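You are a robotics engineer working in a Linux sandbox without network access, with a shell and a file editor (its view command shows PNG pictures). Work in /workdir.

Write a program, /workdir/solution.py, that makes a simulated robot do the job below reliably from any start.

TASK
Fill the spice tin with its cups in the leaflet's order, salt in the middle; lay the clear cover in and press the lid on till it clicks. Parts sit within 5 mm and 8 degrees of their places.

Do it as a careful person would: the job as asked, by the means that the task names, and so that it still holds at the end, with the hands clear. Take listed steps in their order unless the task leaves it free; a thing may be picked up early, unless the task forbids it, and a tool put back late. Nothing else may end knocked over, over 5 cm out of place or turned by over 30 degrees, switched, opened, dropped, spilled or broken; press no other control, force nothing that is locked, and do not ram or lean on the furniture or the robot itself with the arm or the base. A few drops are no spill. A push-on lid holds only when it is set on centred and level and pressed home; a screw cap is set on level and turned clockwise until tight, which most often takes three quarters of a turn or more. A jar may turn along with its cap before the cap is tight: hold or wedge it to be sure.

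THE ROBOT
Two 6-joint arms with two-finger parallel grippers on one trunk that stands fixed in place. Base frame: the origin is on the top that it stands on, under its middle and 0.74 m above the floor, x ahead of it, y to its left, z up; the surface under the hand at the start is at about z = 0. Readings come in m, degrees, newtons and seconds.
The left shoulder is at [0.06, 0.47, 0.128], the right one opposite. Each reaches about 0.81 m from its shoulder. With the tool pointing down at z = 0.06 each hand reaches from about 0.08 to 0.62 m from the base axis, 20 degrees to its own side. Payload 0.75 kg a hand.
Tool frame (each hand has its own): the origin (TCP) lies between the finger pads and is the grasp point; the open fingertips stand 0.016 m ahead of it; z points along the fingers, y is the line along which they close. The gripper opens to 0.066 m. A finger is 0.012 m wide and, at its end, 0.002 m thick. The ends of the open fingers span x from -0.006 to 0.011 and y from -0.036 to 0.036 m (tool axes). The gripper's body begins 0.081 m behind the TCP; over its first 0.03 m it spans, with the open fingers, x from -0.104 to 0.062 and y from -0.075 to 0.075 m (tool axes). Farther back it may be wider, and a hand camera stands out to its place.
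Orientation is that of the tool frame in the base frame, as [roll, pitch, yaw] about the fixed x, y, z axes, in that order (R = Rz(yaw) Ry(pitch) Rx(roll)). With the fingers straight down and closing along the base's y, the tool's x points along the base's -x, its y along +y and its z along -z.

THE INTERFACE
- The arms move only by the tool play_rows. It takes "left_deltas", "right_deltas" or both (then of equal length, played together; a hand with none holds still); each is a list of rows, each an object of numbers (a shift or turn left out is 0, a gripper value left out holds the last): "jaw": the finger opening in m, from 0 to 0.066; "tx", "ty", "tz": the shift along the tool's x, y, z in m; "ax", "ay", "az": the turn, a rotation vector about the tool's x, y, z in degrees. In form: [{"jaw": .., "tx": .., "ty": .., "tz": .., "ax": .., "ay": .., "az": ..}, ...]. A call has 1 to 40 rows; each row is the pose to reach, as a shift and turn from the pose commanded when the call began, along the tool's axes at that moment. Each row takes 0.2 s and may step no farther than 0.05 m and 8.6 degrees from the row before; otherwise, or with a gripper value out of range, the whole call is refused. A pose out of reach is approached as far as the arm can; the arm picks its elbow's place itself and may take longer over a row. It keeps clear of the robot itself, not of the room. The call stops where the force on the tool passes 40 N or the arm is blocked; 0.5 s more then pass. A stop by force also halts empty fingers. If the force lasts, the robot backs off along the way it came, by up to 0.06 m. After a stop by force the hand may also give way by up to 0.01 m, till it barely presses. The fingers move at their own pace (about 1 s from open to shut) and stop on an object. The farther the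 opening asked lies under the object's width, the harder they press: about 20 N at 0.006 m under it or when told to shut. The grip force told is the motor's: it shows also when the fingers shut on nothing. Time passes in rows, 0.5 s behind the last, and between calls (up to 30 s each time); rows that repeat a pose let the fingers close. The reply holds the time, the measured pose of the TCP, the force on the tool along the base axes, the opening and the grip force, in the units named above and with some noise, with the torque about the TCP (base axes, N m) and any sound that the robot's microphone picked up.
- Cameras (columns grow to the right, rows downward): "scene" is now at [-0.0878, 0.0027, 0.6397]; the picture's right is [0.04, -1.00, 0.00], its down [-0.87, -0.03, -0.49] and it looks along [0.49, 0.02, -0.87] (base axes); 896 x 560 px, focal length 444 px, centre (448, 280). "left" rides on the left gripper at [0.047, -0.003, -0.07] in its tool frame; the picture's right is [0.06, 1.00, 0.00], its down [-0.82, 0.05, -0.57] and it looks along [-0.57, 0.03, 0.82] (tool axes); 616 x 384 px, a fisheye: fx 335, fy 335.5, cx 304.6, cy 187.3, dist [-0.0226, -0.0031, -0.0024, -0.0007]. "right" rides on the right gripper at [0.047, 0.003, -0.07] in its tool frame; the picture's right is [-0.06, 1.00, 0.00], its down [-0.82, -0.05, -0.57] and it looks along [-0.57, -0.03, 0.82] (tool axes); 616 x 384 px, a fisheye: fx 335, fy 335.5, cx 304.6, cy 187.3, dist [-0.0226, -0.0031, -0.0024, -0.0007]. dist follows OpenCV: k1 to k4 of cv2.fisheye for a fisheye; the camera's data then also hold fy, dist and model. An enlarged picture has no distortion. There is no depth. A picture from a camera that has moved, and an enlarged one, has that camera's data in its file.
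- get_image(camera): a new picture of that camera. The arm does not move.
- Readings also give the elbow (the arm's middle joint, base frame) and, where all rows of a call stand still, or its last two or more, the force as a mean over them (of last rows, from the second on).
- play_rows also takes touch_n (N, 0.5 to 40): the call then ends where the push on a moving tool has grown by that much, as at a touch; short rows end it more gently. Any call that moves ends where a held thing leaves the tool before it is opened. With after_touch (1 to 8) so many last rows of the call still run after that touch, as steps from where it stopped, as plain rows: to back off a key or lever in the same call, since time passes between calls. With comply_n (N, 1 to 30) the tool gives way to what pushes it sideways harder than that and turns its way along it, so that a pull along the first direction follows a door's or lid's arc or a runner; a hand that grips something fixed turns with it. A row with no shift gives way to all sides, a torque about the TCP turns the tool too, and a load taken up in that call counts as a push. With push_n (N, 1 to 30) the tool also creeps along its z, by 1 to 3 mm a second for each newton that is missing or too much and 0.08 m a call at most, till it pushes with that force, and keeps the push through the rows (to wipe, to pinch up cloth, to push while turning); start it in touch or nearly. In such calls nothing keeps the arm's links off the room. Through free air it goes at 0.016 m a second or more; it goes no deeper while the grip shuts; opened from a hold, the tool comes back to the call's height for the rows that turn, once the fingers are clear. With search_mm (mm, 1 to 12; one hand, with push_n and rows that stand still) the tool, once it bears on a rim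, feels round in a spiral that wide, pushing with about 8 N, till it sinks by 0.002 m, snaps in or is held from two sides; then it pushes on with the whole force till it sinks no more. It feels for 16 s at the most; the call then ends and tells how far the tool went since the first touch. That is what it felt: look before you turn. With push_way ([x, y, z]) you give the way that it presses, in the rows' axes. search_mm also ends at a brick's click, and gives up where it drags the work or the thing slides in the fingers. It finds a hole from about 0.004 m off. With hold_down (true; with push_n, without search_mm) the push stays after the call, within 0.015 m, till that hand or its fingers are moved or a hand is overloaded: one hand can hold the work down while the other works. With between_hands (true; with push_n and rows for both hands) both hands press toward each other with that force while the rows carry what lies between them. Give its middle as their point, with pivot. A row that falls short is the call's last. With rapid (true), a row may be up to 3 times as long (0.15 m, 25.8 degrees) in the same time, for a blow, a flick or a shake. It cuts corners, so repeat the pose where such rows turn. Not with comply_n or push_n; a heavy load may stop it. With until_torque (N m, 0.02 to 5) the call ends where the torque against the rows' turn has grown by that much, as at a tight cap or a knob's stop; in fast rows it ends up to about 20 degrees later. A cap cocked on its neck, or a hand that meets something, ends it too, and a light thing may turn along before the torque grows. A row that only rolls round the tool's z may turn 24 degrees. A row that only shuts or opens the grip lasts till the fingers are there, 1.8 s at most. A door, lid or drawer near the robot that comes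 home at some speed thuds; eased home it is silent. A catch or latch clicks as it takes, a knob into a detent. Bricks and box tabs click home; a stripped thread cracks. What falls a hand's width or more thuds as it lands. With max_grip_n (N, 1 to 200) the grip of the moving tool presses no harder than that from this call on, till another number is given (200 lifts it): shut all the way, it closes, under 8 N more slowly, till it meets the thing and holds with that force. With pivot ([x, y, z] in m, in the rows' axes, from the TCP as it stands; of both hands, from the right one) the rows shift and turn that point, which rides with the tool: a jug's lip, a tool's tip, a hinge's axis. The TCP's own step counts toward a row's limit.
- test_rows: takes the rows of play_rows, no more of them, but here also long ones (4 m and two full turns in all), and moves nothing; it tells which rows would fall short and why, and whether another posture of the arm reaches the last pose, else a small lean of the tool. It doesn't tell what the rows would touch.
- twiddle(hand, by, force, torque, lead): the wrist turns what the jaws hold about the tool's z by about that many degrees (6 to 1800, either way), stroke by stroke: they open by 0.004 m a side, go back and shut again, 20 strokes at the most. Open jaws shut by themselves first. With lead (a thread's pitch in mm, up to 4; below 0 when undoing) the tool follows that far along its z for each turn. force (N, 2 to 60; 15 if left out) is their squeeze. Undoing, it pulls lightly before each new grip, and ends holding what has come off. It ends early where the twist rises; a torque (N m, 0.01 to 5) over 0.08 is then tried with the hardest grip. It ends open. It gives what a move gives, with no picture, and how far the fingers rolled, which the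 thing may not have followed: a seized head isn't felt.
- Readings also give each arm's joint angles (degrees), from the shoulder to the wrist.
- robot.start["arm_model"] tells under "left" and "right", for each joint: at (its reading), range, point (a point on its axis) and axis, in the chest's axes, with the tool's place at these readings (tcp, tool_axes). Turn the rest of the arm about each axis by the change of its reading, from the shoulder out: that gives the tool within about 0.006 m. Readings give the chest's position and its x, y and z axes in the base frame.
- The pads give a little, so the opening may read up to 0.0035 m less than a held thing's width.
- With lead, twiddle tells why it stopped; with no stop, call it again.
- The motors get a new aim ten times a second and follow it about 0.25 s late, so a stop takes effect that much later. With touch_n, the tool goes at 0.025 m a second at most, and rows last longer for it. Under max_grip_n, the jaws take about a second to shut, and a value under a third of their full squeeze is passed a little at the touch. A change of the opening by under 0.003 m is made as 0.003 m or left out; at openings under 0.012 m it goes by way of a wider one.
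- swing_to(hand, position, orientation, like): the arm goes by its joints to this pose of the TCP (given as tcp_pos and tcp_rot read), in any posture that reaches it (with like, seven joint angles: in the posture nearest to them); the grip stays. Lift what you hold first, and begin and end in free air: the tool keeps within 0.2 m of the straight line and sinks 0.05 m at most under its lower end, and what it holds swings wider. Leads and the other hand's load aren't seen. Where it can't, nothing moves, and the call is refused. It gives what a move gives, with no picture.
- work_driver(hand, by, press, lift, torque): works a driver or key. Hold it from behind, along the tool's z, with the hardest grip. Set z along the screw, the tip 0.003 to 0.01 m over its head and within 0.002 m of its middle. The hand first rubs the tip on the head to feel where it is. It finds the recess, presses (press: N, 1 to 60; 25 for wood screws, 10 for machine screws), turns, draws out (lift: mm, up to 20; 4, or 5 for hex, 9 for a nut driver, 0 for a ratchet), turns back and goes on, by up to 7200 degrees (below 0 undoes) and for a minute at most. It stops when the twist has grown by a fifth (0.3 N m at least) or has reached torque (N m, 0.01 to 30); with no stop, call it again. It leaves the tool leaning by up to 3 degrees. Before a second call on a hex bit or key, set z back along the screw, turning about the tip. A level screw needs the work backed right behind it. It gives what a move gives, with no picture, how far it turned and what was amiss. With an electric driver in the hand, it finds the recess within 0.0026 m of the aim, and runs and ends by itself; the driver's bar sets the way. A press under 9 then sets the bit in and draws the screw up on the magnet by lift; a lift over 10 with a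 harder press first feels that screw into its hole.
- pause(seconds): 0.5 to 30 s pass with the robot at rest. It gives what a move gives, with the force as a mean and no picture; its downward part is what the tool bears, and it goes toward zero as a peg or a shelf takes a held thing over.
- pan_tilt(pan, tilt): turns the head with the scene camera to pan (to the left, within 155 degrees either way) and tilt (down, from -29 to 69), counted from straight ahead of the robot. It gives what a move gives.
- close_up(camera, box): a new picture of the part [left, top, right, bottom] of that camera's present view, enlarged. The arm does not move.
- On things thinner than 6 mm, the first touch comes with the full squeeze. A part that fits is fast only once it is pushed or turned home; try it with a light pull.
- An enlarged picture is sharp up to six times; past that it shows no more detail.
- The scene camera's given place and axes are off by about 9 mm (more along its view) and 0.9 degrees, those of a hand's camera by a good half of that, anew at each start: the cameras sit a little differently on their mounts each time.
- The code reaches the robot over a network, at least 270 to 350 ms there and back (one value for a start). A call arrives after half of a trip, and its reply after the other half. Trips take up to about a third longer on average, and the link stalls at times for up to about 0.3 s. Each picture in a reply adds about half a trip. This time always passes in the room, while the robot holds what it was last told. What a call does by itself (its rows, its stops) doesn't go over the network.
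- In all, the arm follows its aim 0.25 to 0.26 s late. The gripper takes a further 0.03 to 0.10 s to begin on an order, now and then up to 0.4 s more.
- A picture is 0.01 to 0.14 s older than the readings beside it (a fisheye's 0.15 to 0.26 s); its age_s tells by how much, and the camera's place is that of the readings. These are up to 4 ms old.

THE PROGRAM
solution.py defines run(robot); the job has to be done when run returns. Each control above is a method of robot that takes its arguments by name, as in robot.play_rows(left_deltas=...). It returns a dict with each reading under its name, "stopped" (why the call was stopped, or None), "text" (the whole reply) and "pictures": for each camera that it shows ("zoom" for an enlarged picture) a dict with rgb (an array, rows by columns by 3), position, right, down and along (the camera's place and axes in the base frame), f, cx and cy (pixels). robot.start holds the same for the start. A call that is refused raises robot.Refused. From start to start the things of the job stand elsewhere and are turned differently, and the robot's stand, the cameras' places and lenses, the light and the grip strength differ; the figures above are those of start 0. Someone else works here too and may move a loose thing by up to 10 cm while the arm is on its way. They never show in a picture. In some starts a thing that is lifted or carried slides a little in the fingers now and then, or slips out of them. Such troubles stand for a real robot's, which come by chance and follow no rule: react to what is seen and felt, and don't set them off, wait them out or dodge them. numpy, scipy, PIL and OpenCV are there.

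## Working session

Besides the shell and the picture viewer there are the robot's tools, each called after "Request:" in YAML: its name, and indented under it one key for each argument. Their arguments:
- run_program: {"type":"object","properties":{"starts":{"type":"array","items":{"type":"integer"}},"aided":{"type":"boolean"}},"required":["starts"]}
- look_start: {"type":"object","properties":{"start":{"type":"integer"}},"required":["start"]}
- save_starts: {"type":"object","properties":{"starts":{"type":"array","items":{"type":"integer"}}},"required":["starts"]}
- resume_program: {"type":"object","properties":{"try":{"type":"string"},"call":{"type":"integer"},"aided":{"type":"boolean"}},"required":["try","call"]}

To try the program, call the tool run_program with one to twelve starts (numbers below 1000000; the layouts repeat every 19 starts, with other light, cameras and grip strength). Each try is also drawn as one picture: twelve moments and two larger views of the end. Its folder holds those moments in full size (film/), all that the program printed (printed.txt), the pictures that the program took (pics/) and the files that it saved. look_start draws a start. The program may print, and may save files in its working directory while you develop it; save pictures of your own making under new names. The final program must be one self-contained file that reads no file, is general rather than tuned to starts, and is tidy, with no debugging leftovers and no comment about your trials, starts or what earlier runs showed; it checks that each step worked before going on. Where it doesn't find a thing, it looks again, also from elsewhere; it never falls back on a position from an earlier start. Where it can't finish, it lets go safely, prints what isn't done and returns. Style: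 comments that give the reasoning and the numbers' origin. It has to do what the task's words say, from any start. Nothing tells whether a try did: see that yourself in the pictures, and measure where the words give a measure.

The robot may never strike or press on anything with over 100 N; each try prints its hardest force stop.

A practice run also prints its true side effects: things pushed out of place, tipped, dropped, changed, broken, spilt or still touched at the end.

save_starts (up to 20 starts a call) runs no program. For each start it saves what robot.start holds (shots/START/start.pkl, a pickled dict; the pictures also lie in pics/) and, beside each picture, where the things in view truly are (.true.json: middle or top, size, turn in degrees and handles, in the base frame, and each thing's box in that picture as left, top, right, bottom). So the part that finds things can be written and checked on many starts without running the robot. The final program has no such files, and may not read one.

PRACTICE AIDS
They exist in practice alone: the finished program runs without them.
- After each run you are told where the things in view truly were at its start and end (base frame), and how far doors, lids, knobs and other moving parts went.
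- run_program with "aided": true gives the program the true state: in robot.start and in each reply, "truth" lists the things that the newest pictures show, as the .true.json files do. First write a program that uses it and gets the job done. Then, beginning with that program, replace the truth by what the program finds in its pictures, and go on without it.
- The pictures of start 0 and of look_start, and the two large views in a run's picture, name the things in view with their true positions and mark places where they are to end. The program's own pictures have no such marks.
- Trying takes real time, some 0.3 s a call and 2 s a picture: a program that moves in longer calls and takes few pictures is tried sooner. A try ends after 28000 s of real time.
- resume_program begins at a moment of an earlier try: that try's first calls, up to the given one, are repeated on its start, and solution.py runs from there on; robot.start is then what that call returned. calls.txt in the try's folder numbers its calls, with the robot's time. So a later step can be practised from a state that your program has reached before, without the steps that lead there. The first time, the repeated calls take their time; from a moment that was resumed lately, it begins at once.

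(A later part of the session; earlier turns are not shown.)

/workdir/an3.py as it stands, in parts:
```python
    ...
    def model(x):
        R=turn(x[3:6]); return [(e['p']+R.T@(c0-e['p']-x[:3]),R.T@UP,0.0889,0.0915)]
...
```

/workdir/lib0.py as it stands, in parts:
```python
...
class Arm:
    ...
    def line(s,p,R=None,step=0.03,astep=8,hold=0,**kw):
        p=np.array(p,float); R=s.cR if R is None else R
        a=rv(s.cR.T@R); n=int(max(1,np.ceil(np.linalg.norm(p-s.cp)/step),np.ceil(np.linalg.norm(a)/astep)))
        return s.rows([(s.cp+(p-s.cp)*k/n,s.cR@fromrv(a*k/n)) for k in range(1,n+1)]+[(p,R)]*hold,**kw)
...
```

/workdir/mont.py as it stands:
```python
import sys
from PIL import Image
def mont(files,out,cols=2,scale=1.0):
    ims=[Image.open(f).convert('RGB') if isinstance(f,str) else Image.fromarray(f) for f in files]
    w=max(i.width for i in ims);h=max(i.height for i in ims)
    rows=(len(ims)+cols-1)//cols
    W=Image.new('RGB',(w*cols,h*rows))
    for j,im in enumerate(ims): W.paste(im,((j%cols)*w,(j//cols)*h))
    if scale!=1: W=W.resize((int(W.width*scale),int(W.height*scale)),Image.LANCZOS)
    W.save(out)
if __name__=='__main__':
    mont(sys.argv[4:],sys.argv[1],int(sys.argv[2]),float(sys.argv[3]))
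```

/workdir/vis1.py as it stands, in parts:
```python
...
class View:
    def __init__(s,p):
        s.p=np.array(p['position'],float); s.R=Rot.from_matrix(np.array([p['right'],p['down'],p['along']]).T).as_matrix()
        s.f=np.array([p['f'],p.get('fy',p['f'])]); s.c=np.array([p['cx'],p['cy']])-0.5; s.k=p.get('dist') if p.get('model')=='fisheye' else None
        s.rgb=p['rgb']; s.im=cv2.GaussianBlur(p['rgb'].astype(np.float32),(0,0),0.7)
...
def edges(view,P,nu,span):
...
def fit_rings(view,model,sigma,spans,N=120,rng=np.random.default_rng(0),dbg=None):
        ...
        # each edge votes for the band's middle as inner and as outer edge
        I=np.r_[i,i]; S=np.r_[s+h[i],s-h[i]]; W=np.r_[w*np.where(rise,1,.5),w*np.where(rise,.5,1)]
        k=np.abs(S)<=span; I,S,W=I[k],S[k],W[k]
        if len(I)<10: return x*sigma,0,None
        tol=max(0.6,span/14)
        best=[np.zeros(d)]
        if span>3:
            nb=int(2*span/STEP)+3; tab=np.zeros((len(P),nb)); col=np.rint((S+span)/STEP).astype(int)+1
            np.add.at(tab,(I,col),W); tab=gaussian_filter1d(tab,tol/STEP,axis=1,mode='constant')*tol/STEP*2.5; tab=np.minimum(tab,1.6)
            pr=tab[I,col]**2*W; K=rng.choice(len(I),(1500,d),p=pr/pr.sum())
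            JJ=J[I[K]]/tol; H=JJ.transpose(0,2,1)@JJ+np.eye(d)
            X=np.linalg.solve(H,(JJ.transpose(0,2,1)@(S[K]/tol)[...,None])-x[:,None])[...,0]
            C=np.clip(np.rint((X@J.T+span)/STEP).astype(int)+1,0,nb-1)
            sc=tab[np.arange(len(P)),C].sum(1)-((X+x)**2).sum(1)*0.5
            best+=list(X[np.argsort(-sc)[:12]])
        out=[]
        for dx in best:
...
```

View /workdir/pics/a.png

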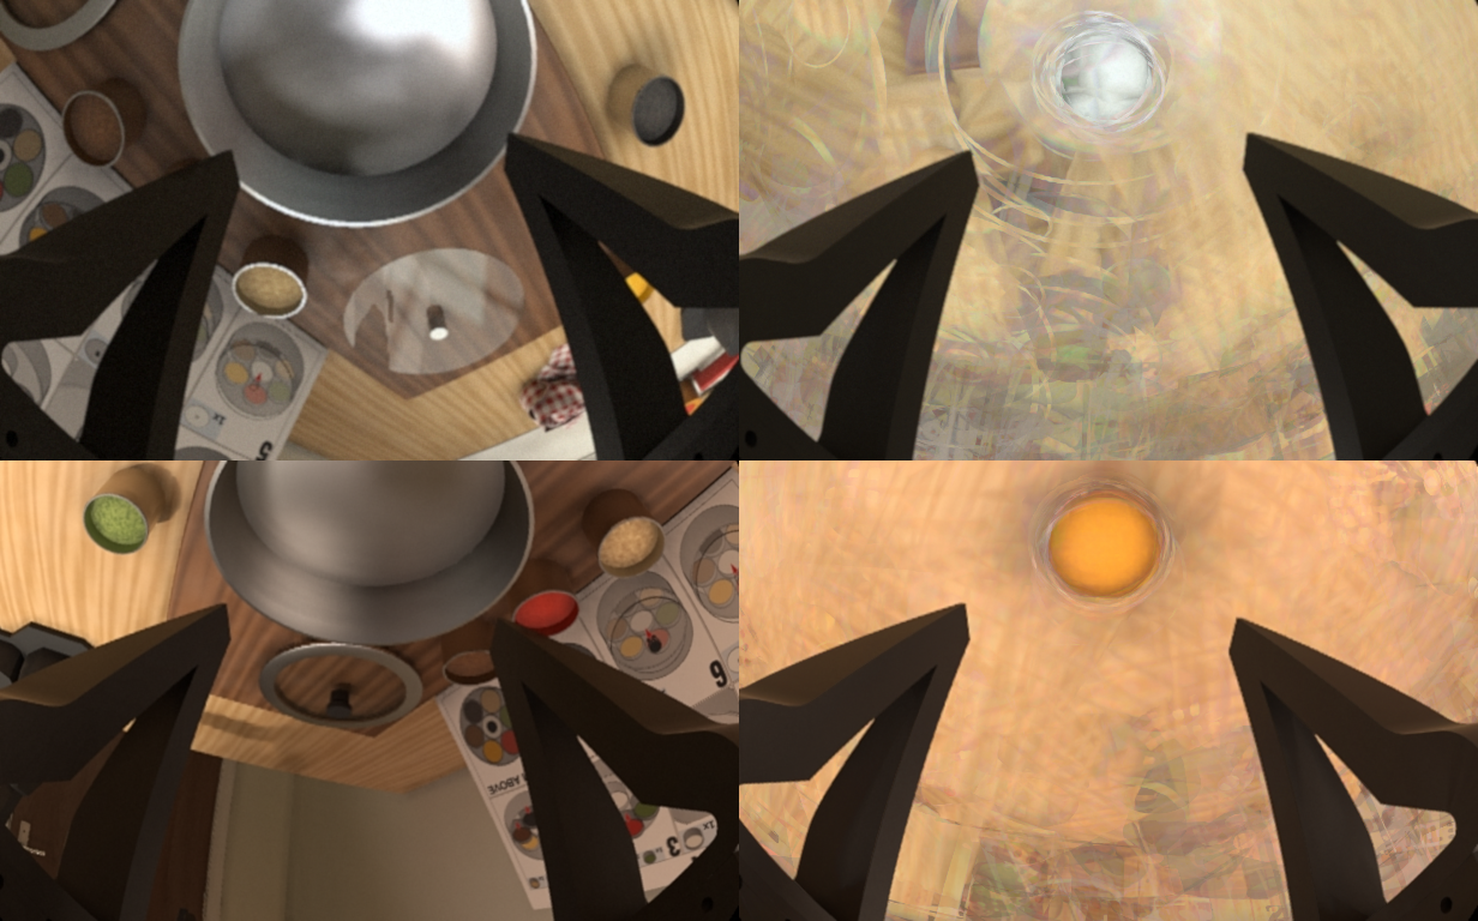

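```bash
mkdir -p /workdir/src && cd /workdir/src && cat > p1_base.py <<'E'
"""Fill the spice tin with its cups, lay the clear cover in and press the lid on.

All parts are round and of known size, so one picture of a rim gives a part's
whole pose.  The scene camera finds the parts and checks each step.  A hand's
camera measures a part before it is gripped, how it sits in the fingers, and
the tin before the part goes in.

Lengths are in m, angles in degrees.  Poses are 4 x 4 matrices in the "world":
the base frame as the scene camera sees it, levelled on the tin's rim.
"""
from dataclasses import dataclass, replace
from itertools import product

import cv2
import numpy as np
from scipy.ndimage import gaussian_filter1d, maximum_filter
from scipy.optimize import least_squares, linear_sum_assignment
from scipy.spatial.transform import Rotation


class Trouble(Exception):
    """A step did not work; after a new look it may be tried again."""


# ---------------------------------------------------------------- geometry

X, Y, Z = np.eye(3)


def norm(v):
    return np.linalg.norm(v, axis=-1)


def unit(v):
    return v / norm(v)[..., None]


def turn(vector):
    return Rotation.from_rotvec(vector, degrees=True).as_matrix()


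def turn_of(matrix):
    return Rotation.from_matrix(matrix[:3, :3]).as_rotvec(degrees=True)


def wrap(angle):
    return (angle + 180) % 360 - 180


def toward(angle):
    """The level unit vector at this angle from the x axis."""
    a = np.radians(angle)
    return np.stack([np.cos(a), np.sin(a), 0 * a], -1)


def heading_of(v):
    return np.degrees(np.arctan2(v[1], v[0]))


def between(u, v):
    return np.degrees(np.arctan2(norm(np.cross(u, v)), u @ v))


def align(u, v):
    """The least turn that takes the unit vector u to v."""
    axis = np.cross(u, v)
    return turn(axis / (norm(axis) + 1e-12) * between(u, v))


def pose(position=(0, 0, 0), axes=np.eye(3)):
    T = np.eye(4)
    T[:3, :3], T[:3, 3] = axes, position
    return T


def about(pivot, axes):
    """The motion that turns about a point."""
    return pose(pivot - axes @ pivot, axes)


def apply(T, points):
    return points @ T[:3, :3].T + T[:3, 3]


inverse = np.linalg.inv


def down(heading, lean=0):
    """Tool axes with the fingers down.  The hand camera looks along the
    heading; a positive lean points the fingers that way, the wrist behind."""
    return turn(heading * Z) @ turn((180 - lean) * Y)


# ---------------------------------------------------------------- the parts

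@dataclass(frozen=True)
class Shape:
    height: float
    radius: float
    grip_width: float
    rings: tuple    # circles seen from above: depth under the top, inner and outer radius


# Sizes of this tin set, measured in close-ups.  Cover and lid are held by their knobs.
TIN = Shape(0.062, 0.0915, 0, ((0, 0.0889, 0.0915),))
CUP = Shape(0.038, 0.0285, 0.057, ((0, 0.027, 0.0285),))
COVER = Shape(0.018, 0.0865, 0.016, ((0, 0.008, 0.008), (0.015, 0.0865, 0.0865)))
LID = Shape(0.034, 0.091, 0.028, ((0, 0.014, 0.014), (0.024, 0.074, 0.074), (0.024, 0.091, 0.091)))
TIN_BORE = TIN.rings[0][1]
BOARD_HALF = np.array([0.155, 0.34])
BOARD_TOP = 0.012


@dataclass(frozen=True)
class Part:
    shape: Shape
    top: np.ndarray     # middle of its rim, or of its knob's top
    axis: np.ndarray

    @property
    def foot(self):
        return self.top - self.shape.height * self.axis

    def moved(self, T):
        return Part(self.shape, apply(T, self.top), T[:3, :3] @ self.axis)

    def circle(self, radius, depth=0, count=48):
        spokes = toward(np.arange(count) * 360 / count) @ align(Z, self.axis).T
        return self.top - depth * self.axis + radius * spokes

    def outline(self, count=96):
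        lines = []
        for depth, inner, outer in self.shape.rings:
            n = count if outer > 0.02 else count // 3
            points = self.circle((inner + outer) / 2, depth, n)
            along = np.cross(self.axis, unit(points - points.mean(0)))
            lines.append(Outline(points, along, np.cross(along, self.axis) * (outer - inner) / 2))
        return Outline.join(lines)


@dataclass(frozen=True)
class Outline:
    """Points on lines that show in a picture.  A line is a band, such as a rim's
    top, that reaches by `half` to either side; for a plain edge that is zero."""
    points: np.ndarray
    along: np.ndarray
    half: np.ndarray

    @staticmethod
    def join(lines):
        return Outline(*(np.vstack([getattr(line, name) for line in lines])
                         for name in ("points", "along", "half")))

    @staticmethod
    def edge(a, b, count):
        points = np.linspace(a, b, count + 2)[1:-1]
        return Outline(points, np.tile(unit(points[1] - points[0]), (count, 1)), 0 * points)

    def only(self, keep):
        return Outline(self.points[keep], self.along[keep], self.half[keep])

    def moved(self, T):
        return Outline(apply(T, self.points), self.along @ T[:3, :3].T, self.half @ T[:3, :3].T)


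E
cat > p2_vision.py <<'E'
# ---------------------------------------------------------------- pictures

class View:
    """A picture and the pose of its camera."""

    def __init__(self, picture, place):
        self.place = place
        self.focal = np.array([picture["f"], picture.get("fy", picture["f"])])
        self.centre = np.array([picture["cx"], picture["cy"]]) - 0.5   # OpenCV counts from pixel middles
        self.fisheye = picture["dist"] if picture.get("model") == "fisheye" else None
        self.image = cv2.GaussianBlur(picture["rgb"].astype(np.float32), (0, 0), 0.7)

    @staticmethod
    def given_place(picture):
        axes = np.array([picture["right"], picture["down"], picture["along"]]).T
        return pose(picture["position"], Rotation.from_matrix(axes).as_matrix())

    @property
    def eye(self):
        return self.place[:3, 3]

    def project(self, points):
        p = (points - self.eye) @ self.place[:3, :3]
        if self.fisheye is None:
            return p[..., :2] / p[..., 2:] * self.focal + self.centre
        off = norm(p[..., :2]) + 1e-12
        angle = np.minimum(np.arctan2(off, p[..., 2]), 1.4)   # the polynomial folds back farther out
        bent = angle * np.polyval([*self.fisheye[::-1], 1], angle ** 2)
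        return p[..., :2] * (bent / off)[..., None] * self.focal + self.centre

    def sample(self, pixels):
        """Colours at a 2-D array of pixels; NaN outside the picture and where it is masked."""
        u = pixels.astype(np.float32)
        return cv2.remap(self.image, u[..., 0], u[..., 1], cv2.INTER_LINEAR,
                         borderMode=cv2.BORDER_CONSTANT, borderValue=(np.nan,) * 3)

    def colours(self, points):
        return self.sample(self.project(points)[None])[0]

    def mask(self, points, margin=3):
        """Blank out what the convex body round these points hides."""
        hidden = np.zeros(self.image.shape[:2], np.uint8)
        hull = cv2.convexHull(np.rint(self.project(points)).astype(np.int32))
        cv2.fillConvexPoly(hidden, hull, 1)
        cv2.polylines(hidden, [hull], True, 1, 2 * margin)
        self.image[hidden > 0] = np.nan


def grain(colours):
    """Camera noise grows with the root of the brightness; this is 1 at a middle grey."""
    return np.sqrt(colours.mean(-1, keepdims=True) + 20) / 10


def contrast(colour_steps):
    return np.nan_to_num(norm(colour_steps)) / np.sqrt(3)


PIXEL_STEP = 0.5


def edges_across(view, pixels, normals, reach):
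    """Edges that cross short lines through the pixels squarely: for each the
    line's index, the place along it, a weight from 0 to 1, and whether the
    picture gets brighter there."""
    places = np.arange(-reach, reach + 1e-6, PIXEL_STEP)
    lines = pixels[:, None] + places[None, :, None] * normals[:, None]
    sideways = 1.2 * normals[:, None, ::-1] * [1, -1]
    left, middle, right = (view.sample(lines + k * sideways) for k in (-1, 0, 1))
    mean = (left + middle + right) / 3
    slope = np.gradient(mean, PIXEL_STEP, axis=1) / grain(mean)
    across, along = contrast(slope), contrast((right - left) / 2.4 / grain(mean))
    before, here, after = across[:, :-2], across[:, 1:-1], across[:, 2:]
    # 1.2 grey levels a pixel is just over the noise.
    i, j = np.nonzero((here > before) & (here >= after) & (before > 0) & (after > 0)
                      & (here > 1.2) & (along[:, 1:-1] < 0.5 * here + 0.5))
    a, b, c = before[i, j], here[i, j], after[i, j]
    peak = places[j + 1] + PIXEL_STEP * 0.5 * (a - c) / (a - 2 * b + c)
    return i, peak, b / (b + 3), slope[i, j + 1].sum(-1) > 0


@dataclass
class Fit:
    motion: np.ndarray      # takes the outline to where the picture shows it
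    support: np.ndarray     # for each point from 0 (no edge) to 1; NaN where it is out of sight
    spread: np.ndarray      # covariance of the pivot's shift and of the turn

    @property
    def quality(self):
        """Mean support; an outline that is mostly out of sight counts for less."""
        seen = ~np.isnan(self.support)
        return self.support[seen].sum() / max(seen.sum(), 0.25 * len(seen))


def fit(view, outline, pivot, doubt, reach, axes=np.eye(3)):
    """Move the outline rigidly on to the picture's edges.

    doubt: how far it may be off (one sigma), as three shifts along the axes and
    three turns about them.  reach: how far to look, in pixels.  Each round tries
    motions through random picks of edges, refines the best, and looks nearer.
    """
    random = np.random.default_rng(0)
    doubt = np.array(doubt, float)
    basis = np.kron(np.eye(2), axes) * doubt
    basis = basis[:, doubt > 0]
    free = basis.shape[1]
    count = len(outline.points)

    def motion(x):
        step = basis @ x
        return pose(step[:3]) @ about(pivot, turn(step[3:]))

    def pixels(x, offset=0):
        return view.project(apply(motion(x), outline.points + offset))

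    x = np.zeros(free)
    spans = [reach / 2.5 ** k for k in range(4) if reach / 2.5 ** k > 3] + [3, 2]
    for span in spans:
        middle = pixels(x)
        normals = unit(pixels(x, 1e-5 * outline.along) - middle + 1e-12)[:, ::-1] * [1, -1]
        half = np.abs(((pixels(x, outline.half) - middle) * normals).sum(1))
        slopes = np.stack([((pixels(x + 1e-3 * e) - middle) * normals).sum(1) * 1e3
                           for e in np.eye(free)], 1)
        i, place, weight, rising = edges_across(view, middle, normals, np.ceil(span + half.max() + 2))
        # An edge may be either side of a band; rims are more often light than dark.
        index = np.r_[i, i]
        offset = np.r_[place + half[i], place - half[i]]
        weight = np.r_[weight * np.where(rising, 1, 0.5), weight * np.where(rising, 0.5, 1)]
        near = np.abs(offset) <= span
        index, offset, weight = index[near], offset[near], weight[near]
        if len(index) < 10:
            return Fit(motion(x), np.zeros(count), basis @ basis.T)
        tolerance = max(0.6, span / 14)
        rows = slopes[index]

        guesses = [np.zeros(free)]
        if span > 3:
            bins = int(2 * span / PIXEL_STEP) + 3

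            def bin_of(value):
                return np.clip(np.rint((value + span) / PIXEL_STEP).astype(int) + 1, 0, bins - 1)

            votes = np.zeros((count, bins))
            np.add.at(votes, (index, bin_of(offset)), weight)
            blur = tolerance / PIXEL_STEP
            votes = np.minimum(2.5 * blur * gaussian_filter1d(votes, blur, axis=1, mode="constant"), 1.6)
            chance = votes[index, bin_of(offset)] ** 2 * weight
            picks = random.choice(len(index), (1500, free), p=chance / chance.sum())
            A = rows[picks].transpose(0, 2, 1) / tolerance
            steps = np.linalg.solve(A @ A.transpose(0, 2, 1) + np.eye(free),
                                    A @ offset[picks][..., None] / tolerance - x[:, None])[..., 0]
            scores = votes[np.arange(count), bin_of(steps @ slopes.T)].sum(1) - ((x + steps) ** 2).sum(1) / 2
            guesses += list(steps[np.argsort(-scores)[:12]])

        results = []
        for step in guesses:
            for width in tolerance * np.array([2, 1.5, 1, 1, 1, 1]):
                agree = weight * np.exp(-((offset - rows @ step) / width) ** 2 / 2)
                weighted = rows.T * agree / width ** 2
                stiffness = weighted @ rows + np.eye(free)
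                step = np.linalg.solve(stiffness, weighted @ offset - x)
            support = np.minimum(np.bincount(index, agree, count), 1.6)
            results.append((support.sum() - ((x + step) ** 2).sum() / 2, step, support, stiffness))
        _, step, support, stiffness = max(results, key=lambda result: result[0])
        x = x + step

    support = support / 1.6
    support[np.isnan(view.sample(pixels(x)[None])[0, :, 0])] = np.nan
    return Fit(motion(x), support, basis @ inverse(stiffness) @ basis.T)


def fit_part(view, part, shift, tilt, reach):
    """The part where the picture shows it, and the fit's quality.  shift (one
    number or three) and tilt are the doubt; reach is in m at the part."""
    result = fit(view, part.outline(), part.top, [*np.broadcast_to(shift, 3), tilt, tilt, 0],
                 reach * view.focal[0] / norm(part.top - view.eye))
    return part.moved(result.motion), result.quality


class TopView:
    """A picture laid out on a level plane, to search it for outlines."""
    CELL = 0.0015
    WAYS = 8

    def __init__(self, view, low, high, z):
        self.eye, self.z, self.low = view.eye, z, np.array(low[:2])
        xs, ys = (np.arange(a, b, self.CELL) for a, b in zip(low[:2], high[:2]))
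        self.grid = np.stack(np.broadcast_arrays(xs[:, None], ys[None], z), -1)
        image = view.sample(view.project(self.grid))
        dx, dy = np.gradient(image, axis=(0, 1)) / grain(image)
        # How sharp an edge runs each way, less the mean nearby: so wood grain
        # and chequered cloth, which have edges all over, count for little.
        self.edges = []
        for c, s, _ in toward(np.arange(self.WAYS) * 180 / self.WAYS):
            sharp = np.maximum(contrast(c * dy - s * dx) - 1.5 * contrast(c * dx + s * dy) - 0.5, 0)
            edge = cv2.dilate((sharp / (sharp + 3)).astype(np.float32), np.ones((2, 2)), anchor=(0, 0))
            edge = cv2.blur(edge, (2, 2))
            self.edges.append(edge - cv2.blur(edge, (17, 17)))

    def match(self, outline):
        """For each cell, how well the outline matches with its origin there."""
        total = 0
        eye = (self.eye[:2] - self.low) / self.CELL
        for point, along in zip(outline.points, outline.along):
            way = int(np.rint(heading_of(along) / 180 * self.WAYS)) % self.WAYS
            scale = (self.eye[2] - self.z) / (self.eye[2] - self.z - point[2])   # parallax
            row, column = eye + (point[:2] / self.CELL - eye) * scale
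            total = total + cv2.warpAffine(self.edges[way], np.array([[scale, 0, column], [0, scale, row]]),
                                           self.grid.shape[1::-1],
                                           flags=cv2.INTER_NEAREST | cv2.WARP_INVERSE_MAP)
        return total / len(outline.points)

    def peaks(self, outlines, count):
        """The best matches of any of the outlines, as (score, place, which outline)."""
        scores = np.array([self.match(outline) for outline in outlines])
        best = scores.max(0)
        cells = np.argwhere((best == maximum_filter(best, 15)) & (best > 0))
        cells = sorted(map(tuple, cells), key=lambda cell: -best[cell])[:count]
        return [(best[cell], self.grid[cell], scores[:, cell[0], cell[1]].argmax()) for cell in cells]


def search(view, shape, low, high, z, count, axes=(Z,)):
    """Parts of this shape with their top near the height z, as (quality, part), the best first."""
    top_view = TopView(view, np.array(low[:2]) - shape.radius, np.array(high[:2]) + shape.radius, z)
    outlines = [Part(shape, np.zeros(3), axis).outline(36) for axis in axes]
    found = []
    for _, place, which in top_view.peaks(outlines, count):
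        part, quality = fit_part(view, Part(shape, place, axes[which]), 0.006, 4, 0.006)
        found.append((quality, part))
    return sorted(found, key=lambda entry: -entry[0])


E
cat > ../dev.py <<'E'
import json,glob,sys,time,pickle,os
from PIL import Image
for f in sorted(glob.glob('/workdir/src/p[0-9]*.py')): exec(compile(open(f).read(),f,'exec'))
from mont import mont
np.set_printoptions(precision=4,suppress=True,linewidth=200)
def loadpic(f):
    p=json.load(open(f.replace('.png','.json'))); p={k:(np.array(v) if isinstance(v,list) else v) for k,v in p.items()}
    p['rgb']=np.array(Image.open(f).convert('RGB')); return p
def truth_of(s):
    T={}
    for f in glob.glob(f'/workdir/shots/{s%19}/pics/*.true.json'):
        for t in json.load(open(f))['things']: T[t['name']]=t
    return T
def draw(view,outl,img=None,col=(0,255,0)):
    img=np.nan_to_num(view.image).astype(np.uint8) if img is None else img
    for sg in (-1,1):
        for u in view.project(outl.points+sg*outl.half):
            if 0<=u[0]<img.shape[1]-1 and 0<=u[1]<img.shape[0]-1: img[int(round(u[1])),int(round(u[0]))]=col
    return img
E
cd .. && cat > t1.py <<'E'
from dev import *
TILTS=[Z]+[turn(a*toward(h))@Z for a in (12,24) for h in range(0,360,45)]
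for s in (0,1,2,3):
    T=truth_of(s)
    for k,(lo,hi) in zip((6,7,8,9),[((x0,y0),(x1,y1)) for x0,x1 in ((0.0,0.28),(0.22,0.56)) for y0,y1 in ((-0.5,0.05),(-0.05,0.5))]):
        p=loadpic(f'runs/009_start{s}/pics/{k:03d}_zoom.png'); v=View(p,View.given_place(p))
        out=[]
        for sh,z,n,ax in ((CUP,0.046,6,TILTS),(TIN,0.074,2,[Z]),(LID,0.046,2,[Z]),(COVER,0.03,2,[Z])):
            t0=time.time(); F=search(v,sh,lo,hi,z,n,ax); o=[]
            for q,pt in F:
                nm=min(T,key=lambda n:norm(np.array(T[n]['centre'][:2])-pt.top[:2])); d=norm(np.array(T[nm]['centre'][:2])-pt.top[:2])
                o.append('%s:%.2f'%(nm[:3] if d<0.035 else '-',q))
            out.append(' '.join(o)+' (%.1fs)'%(time.time()-t0))
        print(s,k,' | '.join(out))
E
python3 t1.py
```

```text
0 6 sal:0.88 ore:0.76 -:0.17 -:0.16 -:0.16 -:0.11 (0.2s) | rou:0.64 -:0.22 (0.1s) | -:0.14 -:0.11 (0.1s) | dar:0.24 -:0.16 (0.1s)
0 7 pep:0.87 tur:0.78 -:0.25 -:0.21 -:0.14 -:0.13 (0.2s) | rou:0.64 -:0.11 (0.1s) | dar:0.23 -:0.11 (0.1s) | dar:0.21 -:0.14 (0.1s)
0 8 cum:0.81 chi:0.80 -:0.42 ore:0.40 -:0.35 -:0.25 (0.2s) | rou:0.77 spi:0.38 (0.1s) | spi:0.59 -:0.26 (0.1s) | spi:0.35 -:0.31 (0.1s)
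0 9 cor:0.81 tur:0.81 chi:0.79 pep:0.67 -:0.42 -:0.37 (0.2s) | rou:0.78 chi:0.16 (0.1s) | -:0.22 -:0.22 (0.1s) | cle:0.61 -:0.16 (0.1s)
1 6 ore:0.67 sal:0.41 spi:0.24 -:0.22 -:0.19 -:0.18 (0.2s) | rou:0.49 -:0.21 (0.1s) | spi:0.40 rou:0.36 (0.1s) | spi:0.65 rou:0.39 (0.1s)
1 7 tur:0.88 pep:0.61 -:0.33 -:0.22 -:0.19 -:0.18 (0.2s) | rou:0.70 -:0.21 (0.1s) | rou:0.35 -:0.10 (0.1s) | rou:0.39 -:0.16 (0.1s)
1 8 cum:0.83 chi:0.61 -:0.42 -:0.42 -:0.37 -:0.31 (0.2s) | rou:0.69 -:0.24 (0.1s) | spi:0.59 rou:0.26 (0.2s) | spi:0.65 -:0.21 (0.1s)
1 9 cor:0.85 chi:0.61 -:0.40 -:0.38 -:0.38 -:0.19 (0.2s) | rou:0.89 -:0.19 (0.1s) | -:0.19 spi:0.19 (0.2s) | dar:0.43 -:0.18 (0.1s)
2 6 ore:0.99 sal:0.50 -:0.22 -:0.21 -:0.21 -:0.18 (0.2s) | rou:0.81 -:0.25 (0.1s) | rou:0.27 ore:0.12 (0.1s) | rou:0.29 -:0.22 (0.1s)
2 7 pep:0.97 tur:0.82 -:0.30 -:0.21 -:0.21 -:0.16 (0.2s) | rou:0.81 -:0.25 (0.1s) | rou:0.24 -:0.18 (0.1s) | rou:0.37 -:0.19 (0.1s)
2 8 cum:0.80 chi:0.80 -:0.45 -:0.39 -:0.37 -:0.36 (0.3s) | rou:0.92 -:0.30 (0.1s) | spi:0.62 -:0.27 (0.2s) | spi:0.32 -:0.27 (0.1s)
2 9 pep:1.00 chi:0.84 cum:0.75 cor:0.71 -:0.46 -:0.39 (0.2s) | rou:0.95 -:0.16 (0.1s) | -:0.33 -:0.20 (0.1s) | cle:0.59 rou:0.36 (0.1s)
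3 6 ore:0.79 sal:0.58 -:0.22 -:0.21 -:0.21 -:0.14 (0.2s) | rou:0.67 -:0.15 (0.1s) | rou:0.24 -:0.13 (0.1s) | rou:0.36 rou:0.35 (0.1s)
3 7 tur:0.89 pep:0.87 -:0.22 -:0.19 -:0.18 -:0.16 (0.2s) | rou:0.77 -:0.16 (0.1s) | -:0.22 -:0.20 (0.2s) | dar:0.32 -:0.18 (0.1s)
3 8 chi:0.84 cum:0.79 ore:0.78 cor:0.75 -:0.45 -:0.36 (0.2s) | rou:0.83 -:0.38 (0.1s) | spi:0.58 -:0.28 (0.1s) | rou:0.32 spi:0.30 (0.1s)
3 9 cor:0.84 chi:0.81 -:0.49 red:0.41 -:0.35 -:0.32 (0.2s) | rou:0.85 -:0.18 (0.1s) | -:0.24 -:0.15 (0.1s) | cle:0.70 -:0.17 (0.1s)
```

```bash
cd /workdir && cat > src/p3_arm.py <<'E'
# ---------------------------------------------------------------- the arms

class Linkage:
    """Kinematics of one arm: waist, shoulder, elbow and a three-axis wrist.
    The angles are the waist's heading, the upper arm's rise, the elbow's bend,
    and the wrist's roll, pitch and roll."""

    def __init__(self, model, chest):
        shoulder, elbow, wrist = np.array(model["point"])[[1, 3, 5]]
        self.shoulder = shoulder + chest
        self.upper, self.fore, self.hand = norm(np.diff([shoulder, elbow, wrist, model["tcp"]], axis=0))

    @staticmethod
    def _links(waist, rise, bend):
        upper = turn(waist * Z) @ turn(-rise * Y)
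        return upper, upper @ turn(bend * Y)

    def pose_at(self, angles):
        upper, fore = self._links(*angles[:3])
        hand = fore @ Rotation.from_euler("XYX", angles[3:], degrees=True).as_matrix()
        return pose(self.shoulder + (self.upper * upper + self.fore * fore + self.hand * hand) @ X,
                    hand @ turn(90 * Y))

    def wrist(self, T):
        return T[:3, 3] - self.hand * T[:3, 2] - self.shoulder

    def angles_at(self, T):
        w = self.wrist(T)
        bend = np.arccos(np.clip((w @ w - self.upper ** 2 - self.fore ** 2) / (2 * self.upper * self.fore), -1, 1))
        rise = (np.arctan2(w[2], norm(w[:2]))
                + np.arctan2(self.fore * np.sin(bend), self.upper + self.fore * np.cos(bend)))
        arm = [heading_of(w), np.degrees(rise), np.degrees(bend)]
        hand = self._links(*arm)[1].T @ T[:3, :3] @ turn(-90 * Y)
        return np.r_[arm, Rotation.from_matrix(hand).as_euler("XYX", degrees=True)]


E
cat > devtail_fric.py <<'E'
import pickle
def run(robot):
    log=[]
    for side,sg in (('right',1),('left',-1)):
        robot.swing_to(hand=side,position=[0.26,-0.58*sg,0.25],orientation=[180,0,180-29*sg])
    for side,sg in (('right',1),('left',-1)):
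        K=Linkage(robot.start['arm_model'][side],np.array([0,0,0.128]))
        for r,z,lean in ((0.3,0.17,0),(0.48,0.16,10),(0.62,0.15,20)) if sg>0 else ((0.52,0.16,10),):
            az=55*sg; T=pose(K.shoulder*[1,1,0]+r*toward(az)+z*Z,down(az,lean))
            rep=robot.swing_to(hand=side,position=T[:3,3].tolist(),orientation=Rotation.from_matrix(T[:3,:3]).as_euler('xyz',degrees=True).tolist())
            q0=K.angles_at(T); aim=T
            seq=np.cumsum([0]+[1]*6+[-1]*14+[1]*14+[-0.5]*16)*0.4
            for a in seq:
                q=q0+a*np.array([0.4,1,1,1,1,1]); N=K.pose_at(q); D=inverse(aim)@N
                row=dict(zip(['tx','ty','tz','ax','ay','az'],map(float,np.r_[D[:3,3],turn_of(D)])))
                rep=robot.play_rows(**{side+'_deltas':[row,row]}); aim=N
                R=pose(rep[side+'_tcp_pos'],Rotation.from_euler('xyz',rep[side+'_tcp_rot'],degrees=True).as_matrix())
                log.append((side,r,q,K.angles_at(R),rep[side+'_joint angles'],rep['t']))
            rep=robot.pause(seconds=5)
            R=pose(rep[side+'_tcp_pos'],Rotation.from_euler('xyz',rep[side+'_tcp_rot'],degrees=True).as_matrix())
            log.append((side,r,q,K.angles_at(R),rep[side+'_joint angles'],rep['t']))
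        robot.swing_to(hand=side,position=[0.26,-0.58*sg,0.25],orientation=[180,0,180-29*sg])
    pickle.dump(log,open('log.pkl','wb'))
E
cat src/p*.py devtail_fric.py > solution.py
```

```text
(no output)
```

Request:
run_program:
  starts: [0]
  aided: true

```text
start 0: the program ran to its end; ended at 301 s after 216 calls; force stops 0; side effects: none; picture: runs/010_start0/film.png
truly, at the start (base frame, m): round spice tin middle [0.32, -0.005, 0.043], turned -90.0 degrees; salt cup middle [0.186, -0.249, 0.025], turned 154.0 degrees; turmeric cup middle [0.223, 0.32, 0.031], turned 165.0 degrees; chilli cup middle [0.477, -0.005, 0.031], turned -90.0 degrees; oregano cup middle [0.196, -0.156, 0.027], turned 119.0 degrees; coriander cup middle [0.477, 0.083, 0.031], turned -90.0 degrees; peppercorn cup middle [0.198, 0.157, 0.027], turned 71.0 degrees; cumin cup middle [0.465, -0.084, 0.031], turned -13.0 degrees; clear cover middle [0.429, 0.279, 0.021], turned -90.0 degrees; spice tin lid middle [0.413, -0.237, 0.029], turned -90.0 degrees; dark wooden board middle [0.365, -0.005, 0.006], turned -90.0 degrees; spice tin leaflet middle [0.625, -0.005, 0.133], turned -90.0 degrees; red napkin middle [0.356, 0.485, 0.021], its own corners [[0.315, 0.506, 0.001], [0.341, 0.385, 0.003], [0.331, 0.545, 0.03], [0.366, 0.573, 0.001]], 20% lying open
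truly, at the end (base frame, m): round spice tin middle [0.32, -0.005, 0.043], turned -90.0 degrees; salt cup middle [0.186, -0.249, 0.025], turned 154.0 degrees; turmeric cup middle [0.223, 0.32, 0.031], turned 165.0 degrees; chilli cup middle [0.477, -0.005, 0.031], turned -90.0 degrees; oregano cup middle [0.196, -0.156, 0.027], turned 119.0 degrees; coriander cup middle [0.477, 0.083, 0.031], turned -90.0 degrees; peppercorn cup middle [0.198, 0.157, 0.027], turned 71.0 degrees; cumin cup middle [0.465, -0.084, 0.031], turned -13.0 degrees; clear cover middle [0.429, 0.279, 0.021], turned -90.0 degrees; spice tin lid middle [0.413, -0.237, 0.029], turned -90.0 degrees; red napkin middle [0.356, 0.485, 0.021], its own corners [[0.315, 0.506, 0.001], [0.341, 0.385, 0.003], [0.331, 0.545, 0.03], [0.366, 0.573, 0.001]], 20% lying open; red tape gun middle [0.159, 0.766, 0.029], turned 10.0 degrees
```

```bash
cd /workdir && cat > t2.py <<'E'
from dev import *
L=pickle.load(open('runs/010_start0/log.pkl','rb'))
keys=sorted({(l[0],l[1]) for l in L})
W=np.full((4*200,6*260,3),255,np.uint8)
for r,k in enumerate(keys):
    S=[l for l in L if (l[0],l[1])==k]; A=np.array([l[2] for l in S]); Q=np.array([l[3] for l in S])
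    print(k,'q0',A[0].round(1),'read',S[0][4],'ik',Q[0].round(2),'creep 5s',(Q[-1]-Q[-2]).round(2))
    print('   up lag',(A-Q)[30:35].mean(0).round(2),'down lag',(A-Q)[16:21].mean(0).round(2),'slow down',(A-Q)[-4:-1].mean(0).round(2))
    for j in range(6):
        P=np.c_[j*260+130+(A[:,j]-A[0,j])*35,r*200+100-(Q[:,j]-A[0,j])*20]
        cv2.line(W,(j*260+130-105,r*200+160),(j*260+235,r*200+40),(200,200,200),1)
        cv2.polylines(W,[P.astype(np.int32)],False,(0,0,200),1,cv2.LINE_AA)
        for p in P: cv2.circle(W,tuple(int(v) for v in p),2,(200,0,0),-1)
Image.fromarray(W).save('pics/a.png')
E
python3 t2.py
```

```text
('left', 0.52) q0 [-55.   52.6  55.4  -0.   77.3   0. ] read [55.0, 26.6, 0.0, 67.2, 0.1, 77.5, -0.1] ik [-55.01  52.18  56.06  -0.12  77.42   0.11] creep 5s [ 0.02 -0.14 -0.25 -0.1   0.01  0.04]
   up lag [ 0.2   1.89 -0.31  0.03  0.22  0.24] down lag [-0.09  0.22 -1.14 -0.25  0.02  0.01] slow down [-0.14  0.23 -1.14 -0.2   0.   -0.2 ]
('right', 0.3) q0 [ 55.   88.7 101.   -0.   77.7   0. ] read [54.6, -9.8, 0.0, 112.4, 0.1, 77.8, -0.3] ik [ 54.63  88.55 101.2    0.1   77.75  -0.19] creep 5s [-0.05 -0.02 -0.1   0.   -0.02 -0.05]
   up lag [ 0.03  0.97 -0.28  0.27  0.41  0.04] down lag [-0.08  0.22 -0.77 -0.28 -0.17 -0.04] slow down [-0.1   0.3  -0.53 -0.19 -0.27 -0.05]
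('right', 0.48) q0 [55.  61.1 68.6  0.  72.5 -0. ] read [54.8, 18.0, 0.0, 80.6, -0.2, 72.9, -0.2] ik [54.81 60.73 69.3  -0.18 72.93 -0.13] creep 5s [-0.02  0.02  0.01  0.01 -0.19 -0.02]
   up lag [ 0.18  1.85 -0.06  0.14  0.22  0.25] down lag [-0.16  0.16 -0.99 -0.19 -0.11 -0.11] slow down [-0.02  0.19 -1.12 -0.21  0.05 -0.14]
('right', 0.62) q0 [55.  33.7 26.1  0.  77.6 -0. ] read [54.8, 45.4, 0.0, 38.3, 0.1, 77.4, -0.3] ik [54.79 33.39 27.11  0.1  77.38 -0.32] creep 5s [ 0.01 -0.1  -0.12 -0.14  0.01  0.13]
   up lag [ 0.16  1.97 -0.81  0.22  0.27  0.21] down lag [-0.18  0.4  -0.91 -0.04  0.15 -0.17] slow down [-0.28  0.46 -0.66 -0.21 -0.08 -0.35]
```

View /workdir/pics/a.png

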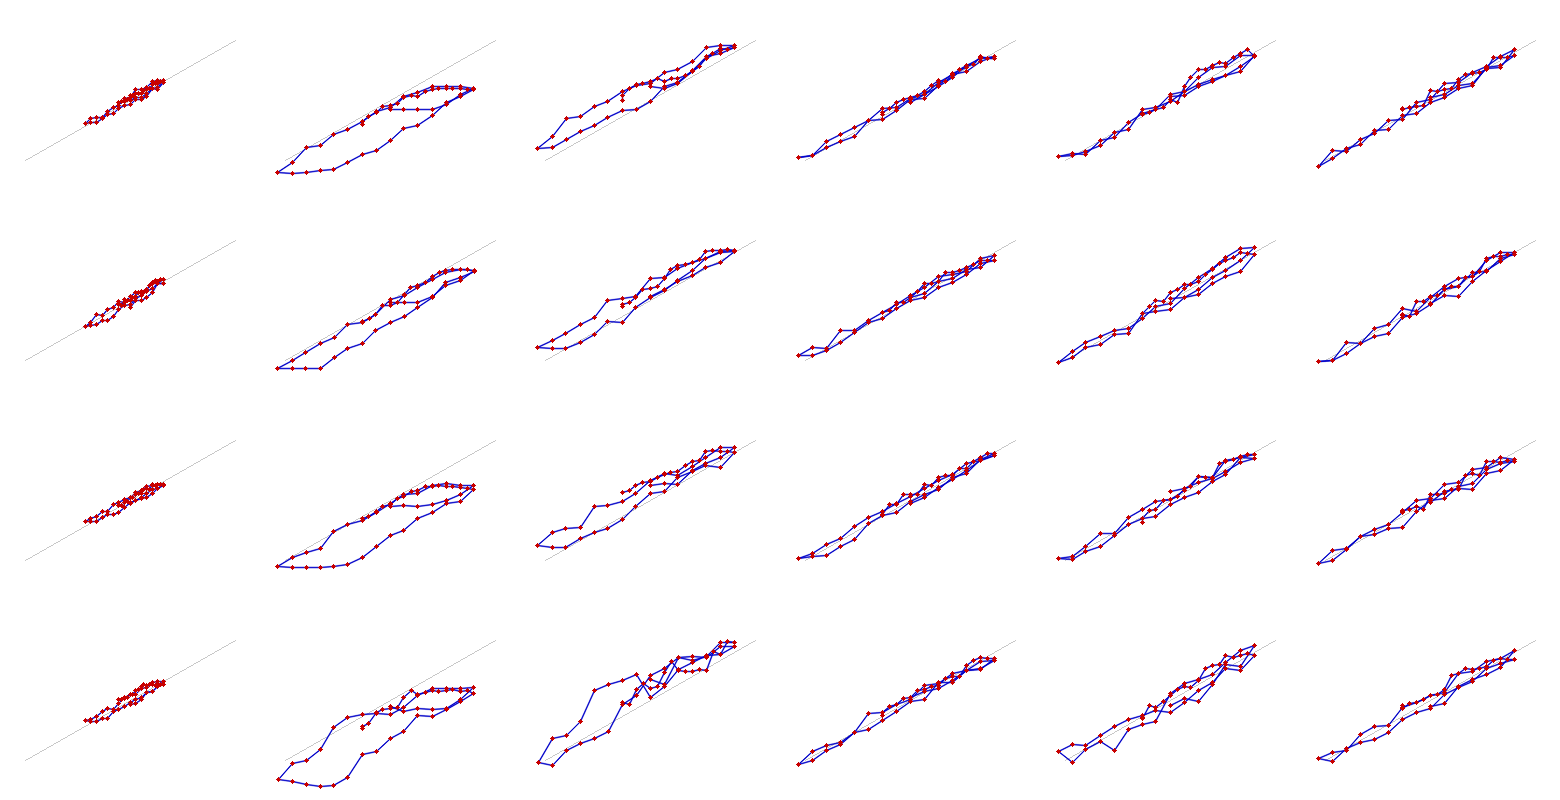

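```bash
cd /workdir && cat > t2.py <<'E'
from dev import *
L=pickle.load(open('runs/010_start0/log.pkl','rb'))
keys=sorted({(l[0],l[1]) for l in L})
for r,k in enumerate(keys):
    S=[l for l in L if (l[0],l[1])==k]; A=np.array([l[2] for l in S]); Q=np.array([l[3] for l in S]); J=np.array([l[4] for l in S])[:,[0,1,3,4,5,6]]
    sg=1 if k[0]=='right' else -1
    J=J*[sg,-1,1,sg,1,sg]+[0,78.69,-11.31,0,0,0]
    print(k,'ik-joint mean',(Q-J).mean(0).round(2),'sd',(Q-J).std(0).round(3))
    if k[1]==0.62:
        for j in (0,1,2,4): print(j,'lag',(A-J)[:,j].round(1).tolist())
E
python3 t2.py; sed -n 60,62p runs/010_start0/calls.txt | cut -c1-600
```

```text
('left', 0.52) ik-joint mean [-0.    0.12  0.13 -0.01 -0.05 -0.04] sd [0.038 0.042 0.063 0.041 0.056 0.054]
('right', 0.3) ik-joint mean [ 0.01  0.09  0.09 -0.   -0.05  0.05] sd [0.049 0.036 0.05  0.043 0.044 0.048]
('right', 0.48) ik-joint mean [-0.    0.09  0.11  0.   -0.07  0.05] sd [0.034 0.044 0.056 0.033 0.052 0.046]
('right', 0.62) ik-joint mean [-0.    0.1   0.12  0.01 -0.06  0.05] sd [0.04  0.068 0.123 0.048 0.093 0.052]
0 lag [0.2, 0.4, 0.2, 0.1, 0.2, 0.1, 0.1, -0.1, -0.3, -0.1, -0.2, -0.1, -0.2, -0.3, -0.1, -0.1, -0.1, -0.2, -0.1, -0.1, -0.3, -0.1, 0.0, 0.1, 0.3, 0.1, 0.2, 0.1, 0.2, 0.2, 0.2, 0.2, 0.1, 0.1, 0.2, 0.1, 0.0, -0.1, -0.2, -0.2, -0.3, -0.4, -0.4, -0.3, -0.3, -0.2, -0.3, -0.2, -0.3, -0.2, -0.3, -0.3]
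1 lag [0.4, 0.9, 1.4, 1.8, 2.1, 2.1, 1.9, 1.5, 1.1, 0.6, 0.5, 0.8, 0.8, 0.4, 0.0, -0.3, -0.2, 0.5, 0.7, 0.5, 0.9, 1.4, 1.9, 2.3, 2.7, 2.8, 2.0, 2.2, 2.0, 2.0, 1.7, 2.1, 2.0, 2.1, 2.1, 1.8, 1.6, 1.4, 1.1, 1.0, 0.8, 0.7, 0.6, 0.4, 0.3, 0.6, 0.5, 0.5, 0.4, 0.7, 0.6, 0.7]
2 lag [-0.9, -0.5, -1.1, -0.8, -0.4, -0.5, -0.1, -0.1, -0.5, -0.6, -0.7, -0.2, -0.0, -1.4, -1.6, -2.1, -2.0, -0.9, -0.5, -0.7, 0.2, 0.7, 0.2, 0.1, 0.3, 0.6, -0.4, -0.7, -1.0, -1.0, -1.1, -0.6, -0.7, -0.8, -0.4, -0.5, -0.2, -0.4, 0.1, -0.1, -0.2, -0.3, -0.7, -0.9, -0.9, -0.3, -0.4, -0.6, -0.7, -0.1, -0.6, -0.5]
4 lag [0.2, 0.4, 0.7, 0.3, -0.3, 0.2, -0.5, -0.6, -0.4, -0.1, -0.2, -0.5, -0.4, 0.5, 0.3, 0.4, 0.8, 0.1, 0.0, 0.2, -0.8, -0.7, -0.2, -0.3, -0.3, -0.4, -0.2, 0.2, 0.5, 0.4, 0.1, 0.1, 0.1, 0.5, 0.1, -0.3, -0.4, -0.5, -0.6, -0.4, -0.6, -0.7, -0.2, -0.4, -0.3, -0.5, -0.3, -0.4, -0.2, -0.6, 0.0, 0.0]
60 84.4 s play_rows
61 85.7 s play_rows
62 86.9 s play_rows
```

```bash
cd /workdir && cat > devtail_fric.py <<'E'
import pickle
np.set_printoptions(precision=1,suppress=True,linewidth=250)
def run(robot):
    for side,sg in (('right',1),('left',-1)):
        robot.swing_to(hand=side,position=[0.26,-0.58*sg,0.25],orientation=[180,0,180-29*sg])
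    side='right'; K=Linkage(robot.start['arm_model'][side],np.array([0,0,0.128]))
    for r,z,lean in ((0.58,0.2,15),):
        az=55; T=pose(K.shoulder*[1,1,0]+r*toward(az)+z*Z,down(az,lean)); A=turn(az*Z)
        def sw(): return robot.swing_to(hand=side,position=T[:3,3].tolist(),orientation=Rotation.from_matrix(T[:3,:3]).as_euler('xyz',degrees=True).tolist())
        def show(tag,reps,dz=0):
            E=np.array([np.r_[(np.array(rep[side+'_tcp_pos'])-T[:3,3]+dz*(i+1)*Z)@A*1000,turn_of(A.T@Rotation.from_euler('xyz',rep[side+'_tcp_rot'],degrees=True).as_matrix()@T[:3,:3].T@A)] for i,rep in enumerate(reps)])
            print(tag); print(E.T)
        sw(); show('pause',[robot.pause(seconds=0.5) for _ in range(16)])
        show('zero rows',[robot.play_rows(right_deltas=[{}]) for _ in range(16)])
        for step,n in ((0.002,1),(0.002,1),(0.004,3)):
            sw(); d=T[:3,:3].T@(-step*Z)
            show('down %s in %d'%(step,n),[robot.play_rows(right_deltas=[dict(tx=d[0]*k/n,ty=d[1]*k/n,tz=d[2]*k/n) for k in range(1,n+1)]) for _ in range(16)],step)
    print(robot.pause(seconds=0.5)['text'])
E
cat src/p*.py devtail_fric.py > solution.py
```

```text
(no output)
```

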